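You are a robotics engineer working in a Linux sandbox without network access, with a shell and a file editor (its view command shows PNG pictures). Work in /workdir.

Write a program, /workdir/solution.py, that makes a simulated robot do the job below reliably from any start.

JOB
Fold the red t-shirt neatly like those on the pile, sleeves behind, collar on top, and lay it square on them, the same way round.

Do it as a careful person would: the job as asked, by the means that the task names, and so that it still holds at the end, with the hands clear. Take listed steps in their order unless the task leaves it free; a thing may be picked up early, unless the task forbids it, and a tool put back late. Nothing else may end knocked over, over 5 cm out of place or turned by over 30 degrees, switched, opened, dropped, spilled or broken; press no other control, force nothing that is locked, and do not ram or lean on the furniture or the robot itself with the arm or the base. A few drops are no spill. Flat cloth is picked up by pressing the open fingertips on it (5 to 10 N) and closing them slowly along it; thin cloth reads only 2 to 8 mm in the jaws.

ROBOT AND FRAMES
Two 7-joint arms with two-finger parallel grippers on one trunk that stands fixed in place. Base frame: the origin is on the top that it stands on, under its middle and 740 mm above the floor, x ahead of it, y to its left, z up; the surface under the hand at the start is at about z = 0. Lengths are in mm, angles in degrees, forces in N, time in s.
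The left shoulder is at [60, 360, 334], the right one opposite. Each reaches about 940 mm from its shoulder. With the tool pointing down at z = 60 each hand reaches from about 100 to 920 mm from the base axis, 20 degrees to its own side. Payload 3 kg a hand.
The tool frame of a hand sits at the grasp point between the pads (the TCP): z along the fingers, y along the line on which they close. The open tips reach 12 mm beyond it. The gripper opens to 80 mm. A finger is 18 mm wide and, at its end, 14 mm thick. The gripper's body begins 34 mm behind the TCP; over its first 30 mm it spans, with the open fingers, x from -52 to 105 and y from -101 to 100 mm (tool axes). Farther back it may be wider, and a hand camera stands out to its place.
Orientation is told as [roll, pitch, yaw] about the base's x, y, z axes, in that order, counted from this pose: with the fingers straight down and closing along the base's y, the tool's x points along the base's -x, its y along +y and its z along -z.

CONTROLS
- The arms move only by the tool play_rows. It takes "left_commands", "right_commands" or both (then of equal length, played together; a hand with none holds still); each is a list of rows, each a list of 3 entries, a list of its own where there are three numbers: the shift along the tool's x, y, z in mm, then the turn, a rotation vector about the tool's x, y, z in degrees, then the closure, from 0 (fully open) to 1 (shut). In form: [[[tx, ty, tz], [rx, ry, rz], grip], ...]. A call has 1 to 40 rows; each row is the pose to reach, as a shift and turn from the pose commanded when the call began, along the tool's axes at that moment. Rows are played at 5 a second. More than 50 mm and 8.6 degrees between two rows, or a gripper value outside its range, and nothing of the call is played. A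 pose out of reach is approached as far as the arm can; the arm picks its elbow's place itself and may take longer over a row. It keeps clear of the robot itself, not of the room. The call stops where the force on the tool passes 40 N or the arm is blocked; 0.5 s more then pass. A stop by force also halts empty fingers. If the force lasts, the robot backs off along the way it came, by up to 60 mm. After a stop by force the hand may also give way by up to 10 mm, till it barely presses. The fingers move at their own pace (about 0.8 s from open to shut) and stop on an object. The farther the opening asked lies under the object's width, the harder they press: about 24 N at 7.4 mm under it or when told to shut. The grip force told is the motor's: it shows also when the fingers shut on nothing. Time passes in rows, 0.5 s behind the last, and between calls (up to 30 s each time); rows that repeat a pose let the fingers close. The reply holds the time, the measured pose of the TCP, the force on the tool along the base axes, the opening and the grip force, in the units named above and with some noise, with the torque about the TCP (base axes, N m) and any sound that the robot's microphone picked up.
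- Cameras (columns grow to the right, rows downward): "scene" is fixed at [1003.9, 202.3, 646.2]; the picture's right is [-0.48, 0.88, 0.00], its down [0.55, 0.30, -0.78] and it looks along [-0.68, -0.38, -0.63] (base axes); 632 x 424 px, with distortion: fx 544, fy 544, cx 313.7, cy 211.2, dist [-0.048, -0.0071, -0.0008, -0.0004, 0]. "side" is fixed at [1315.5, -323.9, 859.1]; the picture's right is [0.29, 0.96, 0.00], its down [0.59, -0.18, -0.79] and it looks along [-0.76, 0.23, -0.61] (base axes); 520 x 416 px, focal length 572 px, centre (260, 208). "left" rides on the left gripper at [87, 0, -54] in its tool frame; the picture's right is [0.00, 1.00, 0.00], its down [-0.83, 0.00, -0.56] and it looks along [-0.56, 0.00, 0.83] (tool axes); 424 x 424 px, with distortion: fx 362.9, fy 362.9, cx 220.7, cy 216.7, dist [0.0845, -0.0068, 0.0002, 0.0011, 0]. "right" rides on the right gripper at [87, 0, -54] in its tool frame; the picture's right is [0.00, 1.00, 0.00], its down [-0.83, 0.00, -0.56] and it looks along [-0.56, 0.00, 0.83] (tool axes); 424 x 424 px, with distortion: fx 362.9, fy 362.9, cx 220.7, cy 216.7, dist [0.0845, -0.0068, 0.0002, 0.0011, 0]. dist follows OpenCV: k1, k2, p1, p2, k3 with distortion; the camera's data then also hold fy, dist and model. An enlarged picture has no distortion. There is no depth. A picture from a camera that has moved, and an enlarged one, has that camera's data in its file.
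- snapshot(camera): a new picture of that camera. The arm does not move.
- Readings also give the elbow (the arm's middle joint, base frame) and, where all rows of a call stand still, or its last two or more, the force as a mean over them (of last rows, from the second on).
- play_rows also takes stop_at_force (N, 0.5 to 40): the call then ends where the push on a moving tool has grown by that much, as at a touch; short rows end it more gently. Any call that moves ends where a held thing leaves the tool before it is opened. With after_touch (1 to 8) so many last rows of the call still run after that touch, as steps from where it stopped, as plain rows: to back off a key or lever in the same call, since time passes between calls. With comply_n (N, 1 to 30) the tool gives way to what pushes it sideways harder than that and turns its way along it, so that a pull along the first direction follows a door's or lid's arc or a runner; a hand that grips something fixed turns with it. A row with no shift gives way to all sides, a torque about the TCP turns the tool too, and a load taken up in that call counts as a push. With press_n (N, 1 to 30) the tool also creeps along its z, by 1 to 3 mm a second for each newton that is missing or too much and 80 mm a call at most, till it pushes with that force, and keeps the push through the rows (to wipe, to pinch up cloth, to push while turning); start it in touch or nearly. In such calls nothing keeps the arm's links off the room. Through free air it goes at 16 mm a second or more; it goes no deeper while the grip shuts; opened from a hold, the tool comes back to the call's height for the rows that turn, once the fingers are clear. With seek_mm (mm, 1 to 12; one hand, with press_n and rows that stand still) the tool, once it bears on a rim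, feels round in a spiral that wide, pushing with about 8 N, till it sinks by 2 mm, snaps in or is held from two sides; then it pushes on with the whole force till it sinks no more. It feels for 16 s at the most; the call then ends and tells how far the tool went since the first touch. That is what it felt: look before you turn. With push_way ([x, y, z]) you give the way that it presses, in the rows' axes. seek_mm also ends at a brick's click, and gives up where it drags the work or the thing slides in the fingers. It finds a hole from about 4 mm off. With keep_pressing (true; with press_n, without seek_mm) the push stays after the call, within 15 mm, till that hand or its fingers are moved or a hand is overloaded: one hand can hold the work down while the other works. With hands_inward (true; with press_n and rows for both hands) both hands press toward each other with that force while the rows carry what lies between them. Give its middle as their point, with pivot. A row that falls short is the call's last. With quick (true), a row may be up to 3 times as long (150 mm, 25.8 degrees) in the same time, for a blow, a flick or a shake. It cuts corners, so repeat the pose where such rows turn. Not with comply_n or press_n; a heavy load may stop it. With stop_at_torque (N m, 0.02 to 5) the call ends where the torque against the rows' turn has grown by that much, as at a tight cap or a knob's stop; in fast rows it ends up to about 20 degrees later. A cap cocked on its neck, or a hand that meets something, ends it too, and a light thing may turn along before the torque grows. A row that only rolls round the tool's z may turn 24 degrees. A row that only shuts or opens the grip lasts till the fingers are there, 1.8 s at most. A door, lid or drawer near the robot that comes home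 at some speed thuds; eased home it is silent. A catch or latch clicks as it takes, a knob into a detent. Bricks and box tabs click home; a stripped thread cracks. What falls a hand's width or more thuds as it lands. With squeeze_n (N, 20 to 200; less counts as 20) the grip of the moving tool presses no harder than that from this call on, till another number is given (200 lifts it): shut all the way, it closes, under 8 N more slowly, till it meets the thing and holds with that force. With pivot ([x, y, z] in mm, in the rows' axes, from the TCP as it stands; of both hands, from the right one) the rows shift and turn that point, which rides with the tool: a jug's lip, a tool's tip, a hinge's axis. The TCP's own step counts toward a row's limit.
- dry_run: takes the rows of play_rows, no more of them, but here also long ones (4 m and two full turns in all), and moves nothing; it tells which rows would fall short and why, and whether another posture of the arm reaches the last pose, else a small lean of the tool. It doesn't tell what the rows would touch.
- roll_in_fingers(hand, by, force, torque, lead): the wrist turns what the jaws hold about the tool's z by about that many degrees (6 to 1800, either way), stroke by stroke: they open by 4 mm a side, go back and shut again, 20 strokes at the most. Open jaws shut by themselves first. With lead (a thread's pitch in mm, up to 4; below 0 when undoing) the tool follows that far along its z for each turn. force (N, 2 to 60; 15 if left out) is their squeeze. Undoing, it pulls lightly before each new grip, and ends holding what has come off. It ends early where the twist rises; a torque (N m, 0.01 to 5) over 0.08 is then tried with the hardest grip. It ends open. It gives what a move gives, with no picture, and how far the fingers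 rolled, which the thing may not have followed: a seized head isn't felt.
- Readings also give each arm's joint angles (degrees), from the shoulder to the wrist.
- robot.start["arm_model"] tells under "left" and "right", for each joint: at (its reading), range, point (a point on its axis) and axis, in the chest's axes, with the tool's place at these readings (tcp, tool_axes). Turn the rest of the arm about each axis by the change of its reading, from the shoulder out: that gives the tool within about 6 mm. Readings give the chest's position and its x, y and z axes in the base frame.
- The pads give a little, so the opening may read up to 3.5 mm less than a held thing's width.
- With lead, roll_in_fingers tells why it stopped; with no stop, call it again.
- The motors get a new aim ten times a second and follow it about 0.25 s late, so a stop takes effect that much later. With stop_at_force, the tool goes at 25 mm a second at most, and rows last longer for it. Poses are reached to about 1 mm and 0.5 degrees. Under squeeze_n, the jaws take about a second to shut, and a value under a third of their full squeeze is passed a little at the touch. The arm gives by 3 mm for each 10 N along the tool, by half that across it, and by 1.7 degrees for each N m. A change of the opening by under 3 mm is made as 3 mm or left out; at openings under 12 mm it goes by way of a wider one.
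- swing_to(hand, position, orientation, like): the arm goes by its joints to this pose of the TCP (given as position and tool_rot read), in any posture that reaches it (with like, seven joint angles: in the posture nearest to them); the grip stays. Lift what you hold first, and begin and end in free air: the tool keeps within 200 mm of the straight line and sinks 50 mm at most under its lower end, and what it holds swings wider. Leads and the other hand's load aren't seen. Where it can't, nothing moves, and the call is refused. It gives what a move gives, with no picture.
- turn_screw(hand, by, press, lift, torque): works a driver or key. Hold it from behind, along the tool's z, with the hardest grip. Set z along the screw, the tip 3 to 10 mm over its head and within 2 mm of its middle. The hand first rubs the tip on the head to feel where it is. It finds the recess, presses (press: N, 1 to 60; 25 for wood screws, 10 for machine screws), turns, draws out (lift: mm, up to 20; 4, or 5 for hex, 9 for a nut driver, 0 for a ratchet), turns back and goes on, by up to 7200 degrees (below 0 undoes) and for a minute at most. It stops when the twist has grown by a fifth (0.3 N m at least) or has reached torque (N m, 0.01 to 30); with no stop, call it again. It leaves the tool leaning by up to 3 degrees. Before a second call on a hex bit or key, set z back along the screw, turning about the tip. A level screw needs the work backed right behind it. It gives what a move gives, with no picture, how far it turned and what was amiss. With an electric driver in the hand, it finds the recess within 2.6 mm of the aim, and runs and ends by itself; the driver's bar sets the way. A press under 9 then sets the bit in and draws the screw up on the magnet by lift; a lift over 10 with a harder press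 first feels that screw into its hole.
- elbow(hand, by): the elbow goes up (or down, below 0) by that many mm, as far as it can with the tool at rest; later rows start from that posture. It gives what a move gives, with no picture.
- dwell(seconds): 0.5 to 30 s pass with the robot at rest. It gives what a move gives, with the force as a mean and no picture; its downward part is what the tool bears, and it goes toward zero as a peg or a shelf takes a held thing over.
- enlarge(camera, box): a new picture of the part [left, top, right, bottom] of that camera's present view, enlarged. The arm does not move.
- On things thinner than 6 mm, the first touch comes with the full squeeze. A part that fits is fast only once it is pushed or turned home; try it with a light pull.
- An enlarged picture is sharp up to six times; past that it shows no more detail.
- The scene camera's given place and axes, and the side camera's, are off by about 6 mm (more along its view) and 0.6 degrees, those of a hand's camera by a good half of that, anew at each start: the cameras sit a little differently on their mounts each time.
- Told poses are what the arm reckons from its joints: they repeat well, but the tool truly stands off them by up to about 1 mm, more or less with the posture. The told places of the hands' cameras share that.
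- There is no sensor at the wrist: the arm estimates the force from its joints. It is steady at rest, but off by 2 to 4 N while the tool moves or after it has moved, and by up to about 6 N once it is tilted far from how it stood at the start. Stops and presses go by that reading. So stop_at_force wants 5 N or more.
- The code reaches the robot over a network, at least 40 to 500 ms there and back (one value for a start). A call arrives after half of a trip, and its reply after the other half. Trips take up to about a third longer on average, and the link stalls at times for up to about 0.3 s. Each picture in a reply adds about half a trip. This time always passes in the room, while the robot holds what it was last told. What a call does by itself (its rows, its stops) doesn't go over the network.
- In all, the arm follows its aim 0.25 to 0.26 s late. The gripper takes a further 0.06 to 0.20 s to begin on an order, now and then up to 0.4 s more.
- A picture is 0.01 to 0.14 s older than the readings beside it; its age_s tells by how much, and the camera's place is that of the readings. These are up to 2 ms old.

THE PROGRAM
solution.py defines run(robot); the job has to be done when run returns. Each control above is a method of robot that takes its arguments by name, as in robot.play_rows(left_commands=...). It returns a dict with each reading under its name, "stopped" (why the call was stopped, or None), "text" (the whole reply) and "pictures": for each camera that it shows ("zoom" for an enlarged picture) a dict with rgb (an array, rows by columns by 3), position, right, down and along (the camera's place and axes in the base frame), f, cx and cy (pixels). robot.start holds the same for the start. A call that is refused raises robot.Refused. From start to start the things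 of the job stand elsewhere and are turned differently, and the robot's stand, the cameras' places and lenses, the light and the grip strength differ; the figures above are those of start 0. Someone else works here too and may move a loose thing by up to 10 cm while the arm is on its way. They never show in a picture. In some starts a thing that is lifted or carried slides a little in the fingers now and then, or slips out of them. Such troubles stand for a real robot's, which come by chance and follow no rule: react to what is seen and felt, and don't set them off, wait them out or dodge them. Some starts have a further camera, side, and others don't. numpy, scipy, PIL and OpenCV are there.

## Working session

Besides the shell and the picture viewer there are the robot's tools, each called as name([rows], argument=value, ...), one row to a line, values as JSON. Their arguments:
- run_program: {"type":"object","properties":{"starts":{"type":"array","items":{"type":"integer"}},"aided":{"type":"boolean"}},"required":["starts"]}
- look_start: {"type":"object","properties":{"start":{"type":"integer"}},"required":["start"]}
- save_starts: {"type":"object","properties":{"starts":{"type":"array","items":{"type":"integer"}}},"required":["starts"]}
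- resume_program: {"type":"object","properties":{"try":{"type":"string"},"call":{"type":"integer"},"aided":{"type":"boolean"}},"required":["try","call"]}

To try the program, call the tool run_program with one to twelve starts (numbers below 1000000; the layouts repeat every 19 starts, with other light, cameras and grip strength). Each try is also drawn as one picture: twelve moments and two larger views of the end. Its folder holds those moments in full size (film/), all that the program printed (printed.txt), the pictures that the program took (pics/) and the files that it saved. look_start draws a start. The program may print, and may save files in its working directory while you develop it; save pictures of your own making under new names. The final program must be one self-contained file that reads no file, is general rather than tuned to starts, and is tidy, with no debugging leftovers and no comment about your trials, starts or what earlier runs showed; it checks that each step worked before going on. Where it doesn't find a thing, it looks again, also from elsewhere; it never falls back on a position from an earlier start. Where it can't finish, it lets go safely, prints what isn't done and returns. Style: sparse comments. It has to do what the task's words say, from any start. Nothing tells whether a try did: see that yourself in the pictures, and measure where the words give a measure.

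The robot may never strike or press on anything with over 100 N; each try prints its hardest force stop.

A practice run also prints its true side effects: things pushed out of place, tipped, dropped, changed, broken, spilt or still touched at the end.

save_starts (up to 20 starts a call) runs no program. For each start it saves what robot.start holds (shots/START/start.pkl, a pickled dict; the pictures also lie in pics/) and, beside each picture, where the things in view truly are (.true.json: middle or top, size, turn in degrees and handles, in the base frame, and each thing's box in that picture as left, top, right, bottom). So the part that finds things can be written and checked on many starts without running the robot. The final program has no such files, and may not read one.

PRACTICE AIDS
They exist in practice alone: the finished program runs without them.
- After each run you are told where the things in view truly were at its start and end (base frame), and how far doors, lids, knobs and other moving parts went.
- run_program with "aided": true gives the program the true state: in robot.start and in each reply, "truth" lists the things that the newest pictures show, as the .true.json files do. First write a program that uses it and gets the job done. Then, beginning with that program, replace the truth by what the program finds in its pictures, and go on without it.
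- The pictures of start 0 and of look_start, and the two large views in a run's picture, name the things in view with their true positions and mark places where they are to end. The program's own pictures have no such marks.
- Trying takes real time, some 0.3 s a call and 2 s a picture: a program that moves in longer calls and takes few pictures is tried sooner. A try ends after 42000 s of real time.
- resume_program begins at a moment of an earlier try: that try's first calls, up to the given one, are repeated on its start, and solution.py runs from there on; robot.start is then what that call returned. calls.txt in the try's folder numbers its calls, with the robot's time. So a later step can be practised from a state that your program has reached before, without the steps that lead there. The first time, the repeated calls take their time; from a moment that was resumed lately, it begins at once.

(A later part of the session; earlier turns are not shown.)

```bash
cd /workdir; cat src/p1_motion.py src/p2_vision.py
```

```text
"""Spreads the red t-shirt, folds it like those on the pile and lays it on them."""
import contextlib
import functools
import itertools
import re

import cv2
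import numpy as np
from scipy import ndimage
from scipy.spatial import cKDTree
from scipy.spatial.transform import Rotation

# A pose is (x, y, z, yaw, pitch, roll, opening) in mm and degrees.
X, Y, Z, YAW, PITCH, ROLL, GAP = range(7)
HANDS = ("left", "right")
SIDE = {"left": 1, "right": -1}
OTHER = {"left": "right", "right": "left"}
SHOULDER = {h: np.array([60.0, 360.0 * SIDE[h], 334.0]) for h in HANDS}
PARK = {h: np.array([430.0, 500.0 * SIDE[h], 260.0, -25.0 * SIDE[h], 0, 0, 80]) for h in HANDS}
PARK_JOINTS = [-21, -22, 0, 152, 0, 49, -46]
UPPER_ARM, FOREARM, WRIST_OFFSET, TOOL_LENGTH = 326.6, 392.8, 88.0, 207.0
BALL_RADII = np.array([85, 80, 80, 85, 58, 58, 54, 38, 38, 30])
CAMERA = np.array([87.0, 0.0, -54.0])
HOVER = 100.0
EMPTY_GAP = 0.8


class Failed(Exception):
    """The job cannot go on."""


class Untidy(Failed):
    """The shirt has to be spread out and folded anew."""


def length(v):
    return np.sqrt(np.einsum("...i,...i", v, v))


def unit(v):
    return v / (length(v)[..., None] + 1e-9)


def heading(v):
    v = np.asarray(v)
    return np.degrees(np.arctan2(v[..., 1], v[..., 0]))


def way(angle):
    return np.stack([np.cos(np.radians(angle)), np.sin(np.radians(angle))], -1)


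def wrap(angle, period=360.0):
    return (angle + period / 2) % period - period / 2


def axes(poses):
    angles = np.moveaxis(np.radians(poses[..., YAW:GAP]), -1, 0)
    (cy, cp, cr), (sy, sp, sr) = np.cos(angles), np.sin(angles)
    x = np.stack([-cy * cp, -sy * cp, sp], -1)
    y = np.stack([cy * sp * sr - sy * cr, sy * sp * sr + cy * cr, cp * sr], -1)
    return np.stack([x, y, np.cross(x, y)], -1)


def easy_yaw(hand, poses):
    """The yaw at which the last joint is in the middle of its range."""
    return heading(poses[..., :2] - SHOULDER[hand][:2]) - 45 * SIDE[hand]


def arm_model(hand, poses):
    """Centres of balls that cover the arm, and the arm's margins (mm) to its limits and to the robot's stand."""
    shoulder, tcp = SHOULDER[hand], poses[..., :3]
    tx, ty, tz = np.moveaxis(axes(poses), -1, 0)
    top = tcp - TOOL_LENGTH * tz
    elbow = shoulder + [0, 0, 300]
    for _ in range(2):
        back = elbow - top
        wrist = top + WRIST_OFFSET * unit(back - (back * tz).sum(-1, keepdims=True) * tz)
        reach = length(wrist - shoulder)[..., None]
        out = (wrist - shoulder) / reach
        along = np.clip((UPPER_ARM ** 2 - FOREARM ** 2 + reach ** 2) / (2 * reach), -UPPER_ARM, UPPER_ARM)
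        elbow = shoulder + along * out + np.sqrt(UPPER_ARM ** 2 - along ** 2) * unit([0, 0, 1] - out[..., 2:] * out)
    palm = tcp - 65 * tz
    balls = np.stack([elbow, (2 * elbow + wrist) / 3, (elbow + 2 * wrist) / 3, wrist, top, tcp - 135 * tz,
                      palm, palm + 68 * ty, palm - 68 * ty, palm + 90 * tx], -2)
    posts = [(length(balls[..., 3:, :2] - at) - BALL_RADII[3:]).min(-1) - radius
             for at, radius in (([0, 0], 40), (shoulder[:2], 95), (SHOULDER[OTHER[hand]][:2], 110))]
    aside, above = length((wrist - shoulder)[..., :2]), np.maximum((wrist - shoulder)[..., Z], 0)
    twist = abs(poses[..., YAW] - easy_yaw(hand, poses))
    bend = 0.4 * (length(np.cross(elbow - top, tz)) - 150)
    touch = length((tcp - shoulder)[..., :2]) + 3 * tcp[..., Z] - 297
    return balls, np.stack([np.hypot(aside, above) - 220, aside - 140, 705 - reach[..., 0], 3 * (158 - twist), touch, bend, *posts], -1)


def margins(poses):
    balls, limits = zip(*(arm_model(h, poses.get(h, PARK[h])) for h in HANDS))
    gaps = length(balls[0][..., :, None, :] - balls[1][..., None, :, :]) - BALL_RADII - BALL_RADII[:, None]
    return np.concatenate([limit for h, limit in zip(HANDS, limits) if h in poses] + [gaps.min((-1, -2))[..., None] - 12], -1)


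def room(poses):
    """Margin (mm) of simultaneous hand poses to the arms' limits and to each other; a hand with no pose is parked."""
    return margins(poses).min(-1)


def sweep(hand, start, end, steps=12):
    """Poses from start to end that swing round the shoulder, never closer to it than the ends."""
    share = np.linspace(0, 1, steps + 1)[1:]
    start, end = np.broadcast_arrays(start, end)
    poses = start[..., None, :] + share[:, None] * (end - start)[..., None, :]
    a, b = (p[..., None, :2] - SHOULDER[hand][:2] for p in (start, end))
    radius = length(a) + share * (length(b) - length(a))
    poses[..., :2] = SHOULDER[hand][:2] + radius[..., None] * way(heading(a) + share * (heading(b) - heading(a)))
    return poses


def changed(pose, **values):
    pose = np.array(pose, float)
    for name, value in values.items():
        pose[..., ("x", "y", "z", "yaw", "pitch", "roll", "gap").index(name)] = value
    return pose


def leeway(poses):
    """Least and most change of yaw, pitch and roll that a hand holding cloth can afford; more high in the air."""
    air = np.clip((poses[..., Z:YAW] - 130) / 150, 0, 1)
    roll = np.clip(poses[..., Z:YAW] - 21, 0, 12) * [0, 0, 1]
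    return [-12, -14, 0] - air * [12, 18, 20] - roll, [12, 22, 0] + air * [12, 10, 20] + roll


def leaned(hand, poses):
    """Tips the tool where that eases a pose too near to the shoulder or too far from it."""
    out = poses[..., :2] - SHOULDER[hand][:2]
    reach = np.hypot(length(out) - WRIST_OFFSET, poses[..., Z] + TOOL_LENGTH - SHOULDER[hand][Z])
    wanted = np.maximum(345 - length(out), 0) * (poses[..., Z] < 300) - np.maximum(reach - 675, 0)
    low, high = (limit[..., 1:] for limit in leeway(poses))
    effect = way(poses[..., YAW] - heading(out))
    use = effect * high / high[..., :1]
    lean = np.degrees(wanted[..., None] * use / ((use * effect).sum(-1, keepdims=True) + 0.15) / TOOL_LENGTH)
    pitch, roll = np.moveaxis(np.clip(poses[..., PITCH:GAP] + lean, low, high), -1, 0)
    return changed(poses, pitch=pitch, roll=roll)


def eased(poses):
    """Tips and turns the tools, step by step, wherever that gives cramped arms more room."""
    def strain(trial):
        turned = sum(((trial[h] - first[h]) ** 2).sum(-1) for h in trial)
        return (np.maximum(20 - margins(trial), 0) ** 2).sum(-1) + 0.3 * turned

    cramped = room(poses) < 15
    first = {h: p[cramped] for h, p in poses.items()}
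    best, least = dict(first), strain(first)
    for step, hand, axis in itertools.product((12, -12, 10, -10, 6, -6, 3, -3) * bool(cramped.any()), poses, np.eye(3)):
        low, high = leeway(first[hand]) + first[hand][:, YAW:GAP] * [1, 0, 0]
        trial = best[hand].copy()
        trial[:, YAW:GAP] = np.clip(trial[:, YAW:GAP] + step * axis, low, high)
        cost = strain({**best, hand: trial})
        best[hand], least = np.where((cost < least)[:, None], trial, best[hand]), np.minimum(cost, least)
    poses = {h: p.copy() for h, p in poses.items()}
    for h in poses:
        poses[h][cramped] = best[h]
    return poses


class Arms:
    def __init__(self, robot):
        self.robot, self.reading = robot, robot.start
        self.pose = {h: self.measured(h) for h in HANDS}
        self.released, self.last_row = [], 0

    def measured(self, hand):
        r = self.reading
        pose = np.array([*r[hand + "_position"], *r[hand + "_tool_rot"][::-1], r[hand + "_grip_width"]], float)
        return changed(pose, yaw=easy_yaw(hand, pose) + wrap(pose[YAW] - easy_yaw(hand, pose)))

    def holds(self, hand):
        return self.reading[hand + "_grip_width"] > EMPTY_GAP

    def play(self, rows, **options):
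        """Plays one pose a row; tells whether all of them were reached."""
        count = len(next(iter(rows.values())))
        for part in np.array_split(np.arange(count), -(-count // 40)):
            commands = {}
            for h in rows:
                poses, frame = np.asarray(rows[h])[part], axes(self.pose[h])
                shifts = (poses[:, :3] - self.pose[h][:3]) @ frame
                turns = Rotation.from_matrix(frame.T @ axes(poses)).as_rotvec(degrees=True)
                grips = np.clip(1 - poses[:, GAP] / 80, 0, 1)
                commands[h + "_commands"] = [list(row) for row in zip(shifts.tolist(), turns.tolist(), grips.tolist())]
            self.reading = self.robot.play_rows(**commands, **options)
            reached = not self.reading["stopped"]
            for h in rows:
                aim, now = np.array(rows[h][part[-1]], float), self.measured(h)
                off = wrap(now[YAW:GAP] - aim[YAW:GAP])
                if self.reading["stopped"] or abs(off).max() > 1.5:
                    aim[YAW:GAP] += off
                if "press_n" not in options and (length(now[:3] - aim[:3]) > 12 or abs(off).max() > 6):
                    reached = False
                aim[:3] = now[:3]
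                self.pose[h] = aim
            if not reached:
                self.last_row = part[0] + max(map(int, re.findall(r"row (\d+)", self.reading["text"])), default=len(part)) - 1
                return False
        return True

    def timed(self, paths, speed):
        """Rows along the paths, easing in and out, at about that speed (mm/s) at most."""
        paths = {h: np.vstack([self.pose[h], p]) for h, p in paths.items()}
        steps = np.array([np.diff(p, axis=0) for p in paths.values()])
        turning = abs(steps[..., YAW]) + length(steps[..., PITCH:GAP])
        cost = np.maximum(length(steps[..., :3]) / (speed / 5), turning / 8.2).max(0) + 1e-6
        at = np.r_[0, np.cumsum(cost)]
        pace = np.r_[0.5, np.ones(max(0, int(np.ceil(at[-1] - 1.4)))), 0.65, 0.25]
        times = np.cumsum(pace) / pace.sum() * at[-1]
        return {h: np.stack([np.interp(times, at, column) for column in p.T], 1) for h, p in paths.items()}

    def follow(self, paths, speed=235):
        """Goes along the paths; where the arms get in each other's way, goes on in smaller steps."""
        for share in (1, 0.5, 0.25):
            rows = self.timed(paths, speed * share)
            if self.play(rows):
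                return True
            if self.reading["stopped"]:
                break
            paths = {h: r[min(self.last_row, len(r) - 1):] for h, r in rows.items()}
            self.lift_elbows()
        return False

    def lift_elbows(self):
        for h in HANDS:
            if length(arm_model(h, self.pose[h])[0][0] - self.reading[h + "_elbow"]) > 70:
                with contextlib.suppress(self.robot.Refused):
                    self.reading = self.robot.elbow(hand=h, by=150)

    def rise(self):
        low = {h: [changed(p, z=HOVER)] for h, p in self.pose.items() if p[Z] < HOVER - 12}
        if low:
            self.follow(low)
        self.lift_elbows()

    def route(self, goals):
        """Paths to the goals, in the order that keeps the arms farthest apart."""
        routes = [[goals], [PARK, goals]]
        for h in HANDS:
            routes += [[{**goals, h: self.pose[h]}, goals], [{**goals, h: PARK[h]}, goals],
                       [{**self.pose, h: PARK[h]}, {**goals, h: PARK[h]}, goals]]
        options = []
        for route in routes:
            paths = {h: np.vstack([sweep(h, a[h], b[h]) for a, b in zip([self.pose] + route, route)]) for h in HANDS}
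            options.append((min(room(paths).min(), 25) - 5 * len(route), paths))
        return max(options, key=lambda option: option[0])[1]

    def travel(self, goals):
        """Takes the empty hands to the goals and parks a hand that has none."""
        goals = {**PARK, **goals}
        self.rise()
        if self.follow(self.route(goals)):
            return True
        self.rise()
        for h in sorted(HANDS, key=lambda h: length(self.pose[h][:2] - PARK[h][:2])):
            with contextlib.suppress(self.robot.Refused):
                self.reading = self.robot.swing_to(hand=h, position=PARK[h][:3].tolist(), orientation=[0, 0, PARK[h][YAW]],
                                                   like=PARK_JOINTS)
                self.pose[h] = self.measured(h)
        return self.follow(self.route(goals))


# Pictures are redrawn as seen from straight above, on a grid over the table.
CELL = 2.0
ORIGIN = np.array([-200.0, -900.0])
GRID = np.dstack(np.mgrid[0:600, 0:900]) * CELL + ORIGIN
LEAST_AREA = 8000.0
WOOD_HUE = (0.29, 0.41)


def project(picture, points):
    rays = np.asarray(points, float) - picture["position"]
    depth = rays @ picture["along"]
    depth = np.where(depth > 1, depth, np.nan)
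    x, y = rays @ picture["right"] / depth, rays @ picture["down"] / depth
    k1, k2, p1, p2, k3 = picture.get("dist", np.zeros(5))
    r = np.where(x * x + y * y < 1.5, x * x + y * y, np.nan)
    x, y = x * k + 2 * p1 * x * y + p2 * (r + 2 * x * x), y * k + p1 * (r + 2 * y * y) + 2 * p2 * x * y
    return np.stack([picture["f"] * x + picture["cx"], picture.get("fy", picture["f"]) * y + picture["cy"]], -1)


def sample(layer, points, outside=0.0):
    cells = np.moveaxis((np.asarray(points, float)[..., None, :2] - ORIGIN) / CELL, -1, 0)
    return ndimage.map_coordinates(np.asarray(layer, np.float32), cells, order=1, cval=outside)[..., 0]


def morph(mask, operation, size):
    cells = int(size / CELL) | 1
    disc = cv2.getStructuringElement(cv2.MORPH_ELLIPSE, (cells, cells))
    return cv2.morphologyEx(mask.astype(np.uint8), operation, disc) > 0


def largest(mask):
    labels, count = ndimage.label(mask)
    return labels == 1 + np.argmax(np.bincount(labels.ravel())[1:]) if count else mask


def depth_in(mask):
    """Distance (mm) to the mask's border, negative outside."""
    inside, outside = (cv2.distanceTransform(m.astype(np.uint8), cv2.DIST_L2, 5).clip(0, 999) for m in (mask, ~mask))
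    return np.where(mask, inside - 0.5, 0.5 - outside) * CELL


def area(mask):
    return mask.sum() * CELL ** 2


def resampled(polygon, spacing):
    closed = np.vstack([polygon, polygon[:1]])
    at = np.r_[0, np.cumsum(length(np.diff(closed, axis=0)))]
    count = int(at[-1] / spacing)
    marks = (np.arange(count) + 0.5) * at[-1] / count
    points = np.stack([np.interp(marks, at, column) for column in closed.T], 1)
    tangents = unit(np.roll(points, -1, 0) - np.roll(points, 1, 0))
    sense = np.sign(cv2.contourArea(points.astype(np.float32), True))
    return points, sense * tangents[:, ::-1] * [1, -1]


def outline(mask, spacing=4.0):
    """Points along the mask's border and their outward normals."""
    contours, _ = cv2.findContours(mask.astype(np.uint8), cv2.RETR_EXTERNAL, cv2.CHAIN_APPROX_NONE)
    border = max(contours, key=len)[:, 0, ::-1] * CELL + ORIGIN
    points, normals = resampled(ndimage.gaussian_filter1d(border, 1.5, axis=0, mode="wrap"), spacing)
    return points + normals * CELL / 2, normals


def middle_of(mask):
    return (GRID[mask].min(0) + GRID[mask].max(0)) / 2


def tips(mask):
    """Corners of the outline, and the share of cloth round each (small for a sharp one)."""
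    border = outline(mask)[0]
    disc = cv2.getStructuringElement(cv2.MORPH_ELLIPSE, (51, 51)).astype(np.float32)
    fullness = sample(cv2.filter2D(mask.astype(np.float32), -1, disc / disc.sum()), border)
    corner = (fullness == ndimage.minimum_filter1d(fullness, 21, mode="wrap")) & (fullness < max(0.40, fullness.min() + 0.03))
    return border[corner], fullness[corner]


def inward(mask, tip):
    cells = GRID[mask]
    return unit(cells[length(cells - tip) < 45].mean(0) - tip)


def well_inside(mask, points, depth=14.0):
    """The nearest points that lie that deep in the mask."""
    cells = GRID[depth_in(mask) >= depth]
    return cells[cKDTree(cells).query(points)[1]] if len(cells) else points


def hues(rgb, seen):
    """How much warmer and yellower each place is than the wooden table, which cancels a camera's colour cast."""
    colour = np.log(cv2.GaussianBlur(rgb.astype(np.float32), (0, 0), 0.6) + 6)
    hue = colour[..., :2] - colour[..., 1:]
    brown = hue[seen & (abs(hue @ [1, -1] + 0.11) < 0.14) & (rgb.max(-1) < 250) & (rgb.min(-1) > 20)]
    if len(brown):
        brown = brown[brown.sum(1) > max(np.percentile(brown.sum(1), 93) - 0.3, 0.25)]
    return np.moveaxis(hue - (np.median(brown, axis=0) if len(brown) > 1000 else WOOD_HUE), -1, 0)


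class View:
    """A hand camera's picture mapped onto a level plane, and the things told apart in it by colour."""

    def __init__(self, picture, level=4.0):
        self.picture = picture
        rgb = np.ascontiguousarray(picture["rgb"])
        pixels = project(picture, np.dstack([GRID, np.full(GRID.shape[:2], level)]))
        u, v = np.moveaxis(np.nan_to_num(pixels, nan=-9).astype(np.float32) - 0.5, -1, 0)
        self.rgb = cv2.remap(rgb, u, v, cv2.INTER_LINEAR)
        u, v = u / (rgb.shape[1] - 1), v / (rgb.shape[0] - 1)
        fingers = (v > 0.71) & (abs(u - 0.5) > 0.27)
        self.seen = (u > 0) & (u < 1) & (v > 0) & (v < 1) & ~fingers
        warm, yellow = hues(self.rgb, self.seen)
        red = self.seen & (warm - yellow > 0.39) & (warm > 0.11)
        self.wood = self.seen & ~red & (warm + yellow > -0.28) & (yellow - warm < 0.28)
        cloth = red & morph(largest(morph(red, cv2.MORPH_OPEN, 10)), cv2.MORPH_DILATE, 10)
        self.motif = morph(morph(cloth, cv2.MORPH_CLOSE, 110) & self.seen & ~red & ~self.wood, cv2.MORPH_OPEN, 6)
        self.shirt = ndimage.binary_fill_holes(morph(cloth | self.motif, cv2.MORPH_CLOSE, 6))
        cool = self.seen & (warm < -0.33) & ~self.shirt
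        self.pile = ndimage.binary_fill_holes(largest(morph(cool, cv2.MORPH_OPEN, 22)))
        self.pile_rim = largest(morph(cool & (warm + yellow < -0.85), cv2.MORPH_OPEN, 6) | morph(self.shirt, cv2.MORPH_DILATE, 14)) & cool

    def shows_all(self, mask):
        return area(mask) > LEAST_AREA and self.seen[morph(mask, cv2.MORPH_DILATE, 10)].all()

    def chest(self, inset=4.0):
        return self.motif & (depth_in(self.shirt) > inset)

    def face_up(self):
        return area(self.chest(30)) > 500


def aiming_error(first, second):
    """Shift (px) of a camera's true centre, from two views straight down that differ by a turn about the vertical."""
    window = np.clip(depth_in(first.seen & second.seen) / 60 - 0.5, 0, 1)
    colours = [np.log(view.rgb.astype(np.float32) + 6) for view in (first, second)]
    details = [(cv2.GaussianBlur(c, (0, 0), 1) - cv2.GaussianBlur(c, (0, 0), 4)) * window[..., None] for c in colours]
    a, b = ((d - 0.8 * d.mean(-1, keepdims=True)).astype(np.float32) for d in details)
    match = cv2.resize(cv2.matchTemplate(b, a[20:-20, 20:-20], cv2.TM_CCORR_NORMED), None, fx=9, fy=9, interpolation=cv2.INTER_CUBIC)
    if match.max() < 0.4:
        return np.zeros(2)
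    shift = (np.array(np.unravel_index(match.argmax(), match.shape)) - len(match) // 2) * CELL / 9
    turn = np.transpose([np.subtract(second.picture[axis], first.picture[axis])[:2] for axis in ("right", "down")])
    return np.linalg.solve(turn, shift) * first.picture["f"] / first.picture["position"][Z]
```

```bash
cd /workdir; cat src/p3_shirt.py src/p4_plan.py; cat src/dbg.py
```

```text
# The flat shirt: across and up from the middle of its hem, in mm.
HEM, ARMPIT, CUFF_LOW, CUFF_TOP, SEAM, NECK, COLLAR, NAPE = HALF_PATTERN = np.array(
    [[158, 0], [159, 255], [204, 243], [249, 340], [137, 401], [63, 429], [52, 437], [20, 427]], float)
MIRROR = np.array([-1.0, 1.0])
PATTERN = np.vstack([HALF_PATTERN, HALF_PATTERN[::-1] * MIRROR])
EDGE, EDGE_NORMALS = resampled(PATTERN, 8.0)
# From above, the pile looks this much smaller than it is.
ROUNDED_EDGES = np.array([8.0, 11.0])


class Frame:
    """Place and direction of a shirt on the table; angle is the way from hem to collar."""

    def __init__(self, origin, angle):
        self.origin, self.angle = np.asarray(origin, float), angle
        self.up, self.across = way(angle), way(np.asarray(angle) - 90)

    def __getitem__(self, index):
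        return Frame(self.origin[index], np.asarray(self.angle)[index])

    def place(self, points):
        points = np.asarray(points, float)
        return self.origin + points[..., :1] * self.across + points[..., 1:2] * self.up

    def local(self, points):
        shift = np.asarray(points)[..., :2] - self.origin
        return np.stack([shift @ self.across, shift @ self.up], -1)

    def sides(self, mask, up):
        """Where the mask begins and ends across, that far up."""
        cells = self.local(GRID[mask])
        return np.percentile(cells[np.argsort(abs(cells[:, 1] - up))[:400], 0], [0, 100])

    def ends(self, mask, across):
        """Where the mask begins and ends lengthwise, that far across."""
        return Frame(self.origin, self.angle + 90).sides(mask, -across)


class Shape:
    def __init__(self, mask):
        self.border, self.normals = outline(mask)
        self.tree, self.depth = cKDTree(self.border), depth_in(mask)


class Fit(Frame):
    """The pattern laid on the part of an outline that follows it."""

    def __init__(self, shape, origin, angle):
        border, normals = shape.border, shape.normals
        for reach in (16, 12, 9, 7, 7):
            super().__init__(origin, angle)
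            edge = self.place(EDGE)
            distance, nearest = shape.tree.query(edge)
            facing = (normals[nearest] * (self.place(EDGE_NORMALS) - origin)).sum(1) > 0.85
            use = facing & (distance < reach)
            if use.sum() < 8:
                break
            middle, n = edge[use].mean(0), normals[nearest[use]]
            arms = edge[use] - middle
            system = np.c_[n, (arms[:, 0] * n[:, 1] - arms[:, 1] * n[:, 0]) / 100]
            error = ((border[nearest[use]] - edge[use]) * n).sum(1)
            step = np.linalg.solve(system.T @ system + 0.5 * np.eye(3), system.T @ error)
            angle = angle + np.degrees(step[2] / 100)
            origin = Frame(middle + step[:2], angle).place(-self.local(middle))
        self.on_edge = facing & (distance < 10)
        self.cover = sample(shape.depth, edge, -99)
        self.score = (facing * np.exp(-(distance / 7) ** 2)).mean()

    def shows(self, point, radius):
        """Share of the pattern's edge round that point, or its mirror image if less, which lies on the outline."""
        return min(self.on_edge[length(EDGE - np.multiply(point, side)) < radius].mean() for side in (1, MIRROR))

    def shows_hem(self):
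        corners = self.shows(HEM, 60)
        return self.shows([0, 0], 100) > 0.5 and corners > 0.7 and self.score > 0.33 or self.shows([158, 90], 80) > 0.8 and self.score > 0.42

    def shoulder_reach(self, side):
        """How far out from the collar the outline follows that shoulder."""
        shoulder = (EDGE[:, 1] > SEAM[1] - 10) & (side * EDGE[:, 0] > NECK[0])
        return abs(EDGE[shoulder & ~self.on_edge, 0]).min(initial=SEAM[0] + 14) - 14


def fit_pattern(mask):
    shape = Shape(mask)
    border, normals, middle = shape.border, shape.normals, shape.border.mean(0)
    centre = np.array([0, COLLAR[1] / 2])
    peaks = []
    for angle in range(0, 360, 3):
        turned = Frame([0, 0], angle)
        i, j = np.nonzero(normals @ turned.place(EDGE_NORMALS).T > 0.97)
        shifts = border[i] - middle - turned.place(EDGE - centre)[j]
        votes = np.histogram2d(*shifts.T, bins=100, range=[[-300, 300]] * 2)[0]
        votes = cv2.GaussianBlur(votes, (0, 0), 1.0)
        cell = np.array(np.unravel_index(votes.argmax(), votes.shape))
        peaks.append((votes.max(), angle, middle + cell * 6 - 297 - turned.place(centre)))
    peaks.sort(key=lambda peak: -peak[0])
    fits = [Fit(shape, origin, angle) for _, angle, origin in peaks[:40]]
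    return sorted(fits, key=lambda fit: -fit.score)


def refit(mask, fit):
    """The fit after a fold, which may have shifted the shirt."""
    near = Fit(Shape(mask), fit.origin, fit.angle)
    shifted = next((other for other in fit_pattern(mask) if abs(wrap(other.angle - fit.angle)) < 30), near)
    return shifted if shifted.score > near.score + 0.15 else near


def hem_corners(mask, fits):
    corners = tips(mask)[0]
    for fit in fits:
        wanted = fit.place([HEM, HEM * MIRROR])
        found = corners[length(corners - wanted[:, None]).argmin(1)]
        plausible = length(found - wanted).max() < 70 and 240 < length(found[0] - found[1]) < 335
        if fit.shows_hem() or plausible and fit.score > 0.37:
            return found if plausible else wanted


def shoulder_points(mask, fits):
    for fit in fits:
        across = np.array([side * fit.shoulder_reach(side) for side in (-1, 1)])
        points = np.c_[across, np.interp(abs(across), *np.transpose([NECK, SEAM]))]
        if (fit.score > max(0.21, 0.85 * fits[0].score) and fit.shows([0, NAPE[1]], 70) > 0.55 and np.ptp(across) > 180
                and sample(mask, fit.place(points - [0, 20])).all()):
            return fit.place(points)


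def lies_flat(mask, fit):
    border = fit.local(outline(mask)[0])
    beyond = np.array([-cv2.pointPolygonTest(PATTERN.astype(np.float32), point, True) for point in border.tolist()])
    body = abs(EDGE[:, 0]) < 135
    return (fit.shows([158, 125], 95) > 0.8 and fit.shows([95, 415], 50) > 0.6
            and fit.cover[body].min() > -34 and fit.cover[body & (EDGE[:, 1] > 200)].min() > -20
            and beyond[abs(border[:, 1] - 300) > 100].max() < 16
            and min(np.ptp(fit.sides(mask, up)) for up in (50, 120, 190)) > 298
            and abs(fit.sides(mask, CUFF_TOP[1])).min() > 178)


class Packet(Frame):
    """The rectangle round a folded shirt: the origin is the middle of the end away from the collar."""

    def __init__(self, mask, angle=None):
        border, normals = outline(mask)
        turn = np.degrees(np.angle(((normals @ [1, 1j]) ** 4).sum())) / 4
        if angle is None:
            angle = turn + 90 * (np.ptp(border @ way(turn)) < np.ptp(border @ way(turn + 90)))
            along = GRID[mask] @ way(angle)
            angle += 180 * ((along > along.max() - 16).sum() > (along < along.min() + 16).sum())
        turned = Frame([0, 0], wrap(angle + wrap(turn - angle, 90)))
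        low, high = turned.local(border).min(0), turned.local(border).max(0)
        super().__init__(turned.place([(low[0] + high[0]) / 2, low[1]]), turned.angle)
        self.size = high - low
        self.middle = self.place([0, self.size[1] / 2])
        self.corners = self.place(self.size * np.array([[-0.5, 0], [0.5, 0], [0.5, 1], [-0.5, 1]]))
        self.mask, self.fullness = mask, area(mask) / self.size.prod()

    def bulge(self):
        """How far anything sticks out at a side."""
        halves = abs(np.array([self.sides(self.mask, up) for up in np.linspace(0.1, 0.85, 14) * self.size[1]]))
        return (halves.max(0) - np.median(halves, axis=0)).max()

    def shows_collar(self):
        """Whether the top end has the collar's notch in its middle."""
        left, middle, right = ([self.ends(self.mask, x + step)[1] for step in range(-20, 21, 8)] for x in (-48, 0, 48))
        return min(max(left), max(right)) > min(middle) + 2.5

    def overhang(self, mask):
        """The shift by which the rectangle has to move to cover the mask."""
        cells = np.vstack([self.local(GRID[morph(mask, cv2.MORPH_OPEN, 6)]) - [0, self.size[1] / 2], [0, 0]])
        ahead, behind = (np.maximum(far - self.size / 2 - 6, 0) for far in (cells.max(0), -cells.min(0)))
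        return self.place(ahead - behind) - self.origin


# A track lists (x, y, z, heading of the closing line) from the pinch, where that heading points into the cloth,
# to the release, and last the point where the open fingers leave the cloth.
TOUCH, LET_GO, PILE_TOP = 14.0, 21.0, 42.0


def waypoint(xy, z, closing):
    xy = np.asarray(xy, float)
    return np.stack(np.broadcast_arrays(xy[..., 0], xy[..., 1], z, closing), -1)


def track(*waypoints, brush=16.0):
    waypoints = np.broadcast_arrays(*waypoints)
    onward = unit((waypoints[-1] - waypoints[-2]) * [1, 1, 0, 0])
    return np.stack([*waypoints, waypoints[-1] + brush * onward], -2)


def hand_choices(tracks):
    close = len(tracks) == 2 and length(tracks[0][..., :2] - tracks[1][..., :2]).min() < 200
    for hands in itertools.permutations(HANDS, len(tracks)):
        for turns in [(90, -90)] if close else itertools.product((-90, 90), repeat=len(tracks)):
            poses, twist = {}, 0
            for hand, turn, path in zip(hands, turns, tracks):
                pose = np.concatenate([path + [0, 0, 0, turn], np.zeros(path.shape[:-1] + (3,))], -1)
                off = (pose[..., YAW] - easy_yaw(hand, pose)).mean(-1)
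                pose[..., YAW] += (wrap(off) - off)[..., None]
                poses[hand], twist = leaned(hand, changed(pose, pitch=-4 * close)), twist + abs(wrap(off))
            yield poses, 40 - twist / 20


def assign_hands(tracks):
    """The margin of the best way to share the tracks among the hands, and their poses."""
    def rated(poses, limit):
        return min(room(poses).min(), limit), poses, limit

    rough = sorted(itertools.starmap(rated, hand_choices(tracks)), key=lambda choice: -choice[0])
    fine = [rated(eased(poses), limit) for margin, poses, limit in rough[:3] if margin > rough[0][0] - 45]
    return max(fine, key=lambda choice: choice[0])[:2]


def best_room(tracks, fine=False):
    choices = list(hand_choices(tracks))
    rooms = np.array([np.minimum(room(poses).min(-1), limit) for poses, limit in choices])
    if fine:
        hopeful = (rooms > np.maximum(rooms.max(0) - 30, -90)) & (rooms.max(0) < 15) & (rooms >= np.sort(rooms, axis=0)[-3:][0])
        for i, (poses, _) in enumerate(choices):
            rooms[i, hopeful[i]] = room(eased({h: p[hopeful[i]] for h, p in poses.items()})).min(-1)
    return rooms.max(0)


def pinch_room(frame, points, fine=False):
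    closing = frame.angle + heading(points[0] - points[1])
    return best_room([waypoint(frame.place(point), TOUCH, closing)[..., None, :] for point in points], fine)


def fold_track(frame, start, end, gap, last, steps=8, brush=45.0):
    """Turns the cloth over in an arc, so that the point under the inner finger goes from start to end."""
    shift = np.subtract(end, start)
    rise = max(0.36 * length(shift), 28)
    closing = frame.angle + 90 * np.round(heading(shift) / 90) - 90
    arc = [waypoint(frame.place(start + shift * (1 - np.cos(t)) / 2), TOUCH + (last - TOUCH) * t / np.pi + rise * np.sin(t), closing)
           for t in np.linspace(0, np.pi, steps + 1)[1:]]
    return track(waypoint(frame.place(start) - gap / 2 * way(closing), TOUCH, closing), *arc, brush=brush)


def halving_room(frame, fine=False):
    """Side by side, the hands work best towards the robot; away from it, only straight ahead."""
    towards, away = 3 * (40 - abs(wrap(frame.angle + 22))), np.minimum(3 * (16 - abs(wrap(frame.angle + 180))), 4)
    tracks = [fold_track(frame, (x, 385), (x, 22), 30, 32, steps=2, brush=25) for x in (-78, 78)]
    return np.minimum(best_room(tracks, fine), np.maximum(towards, away))


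def folding_room(frame, fine=False):
    sides = [best_room([fold_track(frame, (side * 130, 25), (side * 36, 25), 28, LET_GO, steps=1),
                        fold_track(frame, (side * 175, 337), (side * 20, 337), 28, LET_GO, steps=1)], fine) for side in (1, -1)]
    return np.min([*sides, halving_room(frame, fine) + (10 if fine else 22)], axis=0)


def rim_of(polygon):
    return np.vstack([polygon, resampled(polygon, 50)[0]])


def placements(clearance, footprint, keep=2400):
    """Frames in which the footprint lies best on the free table, and its clearance in each."""
    spots = GRID[::8, ::8][clearance[::8, ::8] > 0.55 * clearance.max()]
    angles = np.tile(np.arange(-180, 180, 7.5), len(spots))
    frames = Frame(Frame(np.repeat(spots, 48, axis=0), angles).place(-footprint.mean(0)), angles)
    clear = sample(clearance, frames[:, None].place(rim_of(footprint)), -99).min(1)
    best = np.argsort(-np.minimum(clear, 25) + np.random.default_rng(0).random(len(clear)))[:keep]
    return frames[best], clear[best]


def hang_tracks(frame, point, closing, drop, run, level=0.0):
    """Lifts one point and lays the cloth out behind it, so that the point ends at the frame's origin."""
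    turned = closing + wrap(frame.angle - closing, 180)
    start = frame.place([0, -run - 20])
    return [track(waypoint(point, level + TOUCH, closing), waypoint(point, level + 200, closing), waypoint((point + start) / 2, drop + 20, turned),
                  waypoint(start, drop + 20, turned), waypoint(frame.place([0, -0.55 * run]), 0.55 * drop, turned),
                  waypoint(frame.origin, LET_GO, turned))]


def spread_tracks(frame, points, drop, run, flip, stretch=0.0, last=LET_GO):
    """Lifts two points, left and right as seen from the cloth, and lays the cloth out behind the frame's origin."""
    middle, across = np.mean(points, 0), points[1] - points[0]
    before = heading(across) - 90
    after = before + wrap(frame.angle + 180 * (not flip) - before)
    start = frame.place([0, -run - 25])
    tracks = []
    for side, point in zip((-1, 1), points):
        def held(centre, z, share):
            angle = before + share * (after - before)
            return waypoint(centre + side * way(angle + 90) * (length(across) + stretch) / 2, z, angle)
        rising = [held(middle + s * (start - middle), (0.5 + 0.5 * s ** 0.5) * (drop + 35), s) for s in (0, 0.25, 0.5, 0.75, 1)]
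        sinking = [held(frame.place([0, -back * run]), max(height * drop, last), 1) for back, height in ((0.6, 0.56), (0.18, 0.14), (0, 0))]
        tracks.append(track(waypoint(point, TOUCH, before), *rising, *sinking))
    return tracks


def slide_track(clearance, packet, middle, angle):
    """The way of the packet's middle to its new place that keeps it best on the free table."""
    share = np.linspace(0, 1, 13)
    roomy = GRID.reshape(-1, 2)[clearance.argmax()] - (packet.middle + middle) / 2
    rim = Frame(packet.middle, packet.angle).local(rim_of(packet.corners))
    options = []
    for bulge, turning in itertools.product((0, 0.4, 0.8), ((0, 1), (0, 0.6), (0, 0.3), (0.25, 0.6), (0.4, 1))):
        places = packet.middle + np.outer(share, middle - packet.middle) + np.outer(np.sin(np.pi * share), bulge * roomy)
        angles = packet.angle + np.interp(share, turning, (0, wrap(angle - packet.angle)))
        clear = sample(clearance, Frame(places[:, None], angles[:, None]).place(rim), -99).min(1)
        options.append((np.minimum(clear, 15).sum() - 20 * bulge + 10 * np.ptp(turning), waypoint(places, TOUCH, angles)))
    return max(options, key=lambda option: option[0])[1]


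def drag_track(packet, pile, bite, gap):
    """Draws the packet by its folded edge from behind the pile onto it, so high that it hardly rubs on the pile's edge."""
    angle = packet.angle + wrap(pile.angle - packet.angle)
    ramp = [(pile.size[1] + ahead, z) for ahead, z in ((63, 105), (8, 130), (-77, 165), (-127, 150))]
    landing = ((pile.size[1] - packet.size[1]) / 2 + bite - 5, PILE_TOP + 33)
    return track(waypoint(packet.place([0, bite - gap / 2]), TOUCH + 3, packet.angle), waypoint(packet.place([0, bite + 5]), 75, packet.angle),
                 *(waypoint(pile.place([0, up]), z, angle) for up, z in ramp + [landing]))

import os, pickle, json, time, sys, traceback
T0 = time.time()
LOG = open('log.txt', 'a')
SEQ = [0]
def tru(r, name='red t'):
    t = [t for t in r.get('truth', []) if name in t['name']]
    return t[0] if t else None
def log(*a):
    print(*a, file=LOG, flush=True)
def ri(v):
    return None if v is None else np.round(np.array(v, float)).astype(int).tolist()
class Spy:
    def __init__(self, robot):
        self.r, self.start, self.Refused, self.n, self.last, self.clock = robot, robot.start, robot.Refused, 0, robot.start, 0
        if 'left_elbow' not in self.start: self.start = robot.dwell(seconds=0.5)
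    def __getattr__(self, name):
        def call(**kw):
            try:
                r = getattr(self.r, name)(**kw)
            except self.Refused as e:
                log(' !! refused', name, str(e)[:200]); raise
            self.n += 1
            self.last = r
            if name == 'snapshot': self.eye = kw['camera']
            if 'left_position' in r and name not in ('snapshot', 'enlarge'):
                self.clock = r['clock']
                f = sys._getframe(1)
                while f.f_code.co_name in ('play', 'follow', 'lift_elbows'): f = f.f_back
                extra = [l for l in r['text'].split('\n') if not l.startswith(('left_', 'right_', 'clock', 'chest', 'left joints', 'right joints', 'stops so'))]
                hs = [h for h in HANDS if h + '_commands' in kw or kw.get('hand') == h]
                log(f" #{self.n} {f.f_code.co_name} {'n%d' % len(kw[hs[0] + '_commands']) if name == 'play_rows' else name + str(ri(r[hs[0] + '_elbow']))} R{time.time() - T0:.0f} t{r['clock']}", *[f"{h[0]}{ri(r[h + '_position'][:2])} z{r[h + '_position'][2]} w{r[h + '_grip_width']} F{r[h + '_ft_force'][2]:.0f}" for h in hs], ('!!' if name != 'elbow' else '') + str(extra) if extra else '')
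                with open('full.jsonl', 'a') as o: o.write(json.dumps({'n': self.n, **{k: v for k, v in r.items() if k.startswith(('left_', 'right_', 'clock'))}}) + '\n')
            return r
        return call
LAST = {}
def draw(tag, tracks=()):
    view = LAST['view']
    im = cv2.resize(np.ascontiguousarray(view.rgb[:, :, ::-1]), None, fx=2, fy=2)
    px = lambda p: np.round((np.asarray(p)[..., :2] - ORIGIN)[..., ::-1] / CELL * 2).astype(np.int32)
    t = LAST['truth']
    if t:
        for n, q in zip(['H1', 'H2', 'S2', 'S1', 'N'], t['own_corners'] + [t['neck']]):
            cv2.circle(im, tuple(map(int, px(q))), 3, (0, 255, 255), -1)
            cv2.putText(im, n, tuple(map(int, px(q))), 0, 0.7, (0, 255, 255), 2)
    for q in tracks:
        cv2.polylines(im, [px(q)], False, (255, 255, 255), 1); cv2.circle(im, tuple(map(int, px(q[0]))), 9, (255, 255, 255), 3)
    x, y = px(middle_of(view.shirt if area(view.shirt) > 8000 and 'pile' not in tag else view.seen))
    im = cv2.copyMakeBorder(im, 320, 320, 320, 320, 0)[y:y + 640, x:x + 640]
    if LAST.get('file'): os.remove(LAST['file'])
    LAST['file'] = f'v{SEQ[0]:02d}_{tag}.jpg'
    cv2.imwrite(LAST['file'], im)
BUDGET = [1e9]
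SP = []
class Spreader(Spreader):
    def __init__(self, *a):
        super().__init__(*a); SP[:] = [self]
    def lay_flat(self, name, points, stretch, flip, down, short):
        t = time.time(); p = super().lay_flat(name, points, stretch, flip, down, short)
        log('   lay', name, 'flip' * int(flip), 'down' if down else 'up', short, bool(p), f'{time.time() - t:.0f}s')
        return p
class Untidy(Untidy):
    def __init__(self, why):
        super().__init__(why); log(' !! UNTIDY', why)
class Eyes(Eyes):
    def look(self, target, height=650.0, level=4.0):
        view = super().look(target, height, level)
        SEQ[0] += 1
        r = self.robot.last
        LAST.update(view=view, truth=tru(r), file=None)
        pickle.dump({'pic': view.picture, 'truth': tru(r), 'all': r.get('truth'), 'level': level, 'free': np.packbits(self.free), 'released': self.arms.released, 'history': list(SP[0].history if SP else []), 'call': self.robot.n, 'errors': self.errors, 'places': dict(self.places)}, open(f'o{SEQ[0]:02d}.pkl', 'wb'))
        f = sys._getframe(1)
        tag = f.f_locals.get('name', 'x') if f.f_code.co_name == 'find' else f.f_code.co_name
        draw(tag)
        b = tru(r, 'blue t')
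        log('== look', SEQ[0], tag, f'call{self.robot.n} t{self.robot.clock:.0f}', *([tru(r)['lies_open'], tru(r)['top_z']] if tru(r) else []), *(['blue', ri(b['centre']), b['yaw']] if b and level > 20 else []))
        return view
class Hands(Hands):
    def carry(self, tracks, *a, **k):
        f = sys._getframe(1)
        tag = f.f_locals.get('name', f.f_code.co_name)
        if f.f_code.co_name == 'spread_out' and self.robot.clock > BUDGET[0]: raise Failed('budget')
        margin, paths = assign_hands(tracks)
        log('>> carry', tag, round(float(margin)), {h[0]: ri(p[[0, -2], :5]) for h, p in paths.items()})
        draw(tag, tracks)
        ok = super().carry(tracks, *a, **k)
        if not ok: log(' !! carry failed')
        return ok
    def slide(self, path, force):
        log('>> slide', ri(path[[0, -1]]))
        ok = super().slide(path, force)
        if not ok: log(' !! slide failed')
        return ok
class Job(Job):
    def __init__(self, robot):
        self.robot = Spy(robot)
        START[0] = robot.start
        super().__init__(self.robot)
    def measure(self, *a, **k):
        view, p = super().measure(*a, **k)
        log('   measured', ri(p.middle), ri(p.angle), ri(p.size), round(p.fullness, 3), 'bulge', round(p.bulge()), p.shows_collar(), area(view.chest()), [ri(p.sides(view.shirt, y * p.size[1])) for y in (0.08, 0.35, 0.6, 0.85)])
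        if sys._getframe(1).f_code.co_name in ('halve', 'square_up'): self.oblique(p.middle, 'packet')
        return view, p
    def side_tracks(self, mask, fit, side, gap):
        log('   side', side, ri(fit.origin), ri(fit.angle), [ri(fit.sides(mask, y)) for y in (35, 130, 250, 337, 385)])
        return super().side_tracks(mask, fit, side, gap)
    def check_strip(self, p):
        log('   strip', ri(p.middle), ri(p.angle), ri(p.size), round(p.fullness, 3), [ri(p.sides(p.mask, y)) for y in (25, 130, 250, 327, 375)])
        super().check_strip(p)
    def work(self):
        try:
            super().work(); log('DONE')
        except BaseException:
            log(' !! ' + traceback.format_exc()[-900:]); raise
    def oblique(self, point, tag):
        for cam in ('side', 'scene'):
            p = START[0]['pictures'].get(cam)
            if p is None: continue
            u, v = project(p, [*point, 30]); h = 190 * p['f'] / length(np.r_[point, 30] - p['position'])
            H, W = p['rgb'].shape[:2]; h = min(h, 200)
            if not (0 < u < W and 0 < v < H): continue
            u, v = np.clip(u, h, W - h), np.clip(v, h, H - h)
            z = self.robot.enlarge(camera=cam, box=ri([u - h, v - h, u + h, v + h]))['pictures']['zoom']
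            cv2.imwrite(f's{SEQ[0]:02d}_{tag}_{cam}.jpg', z['rgb'][:, :, ::-1])
START = [None]
```

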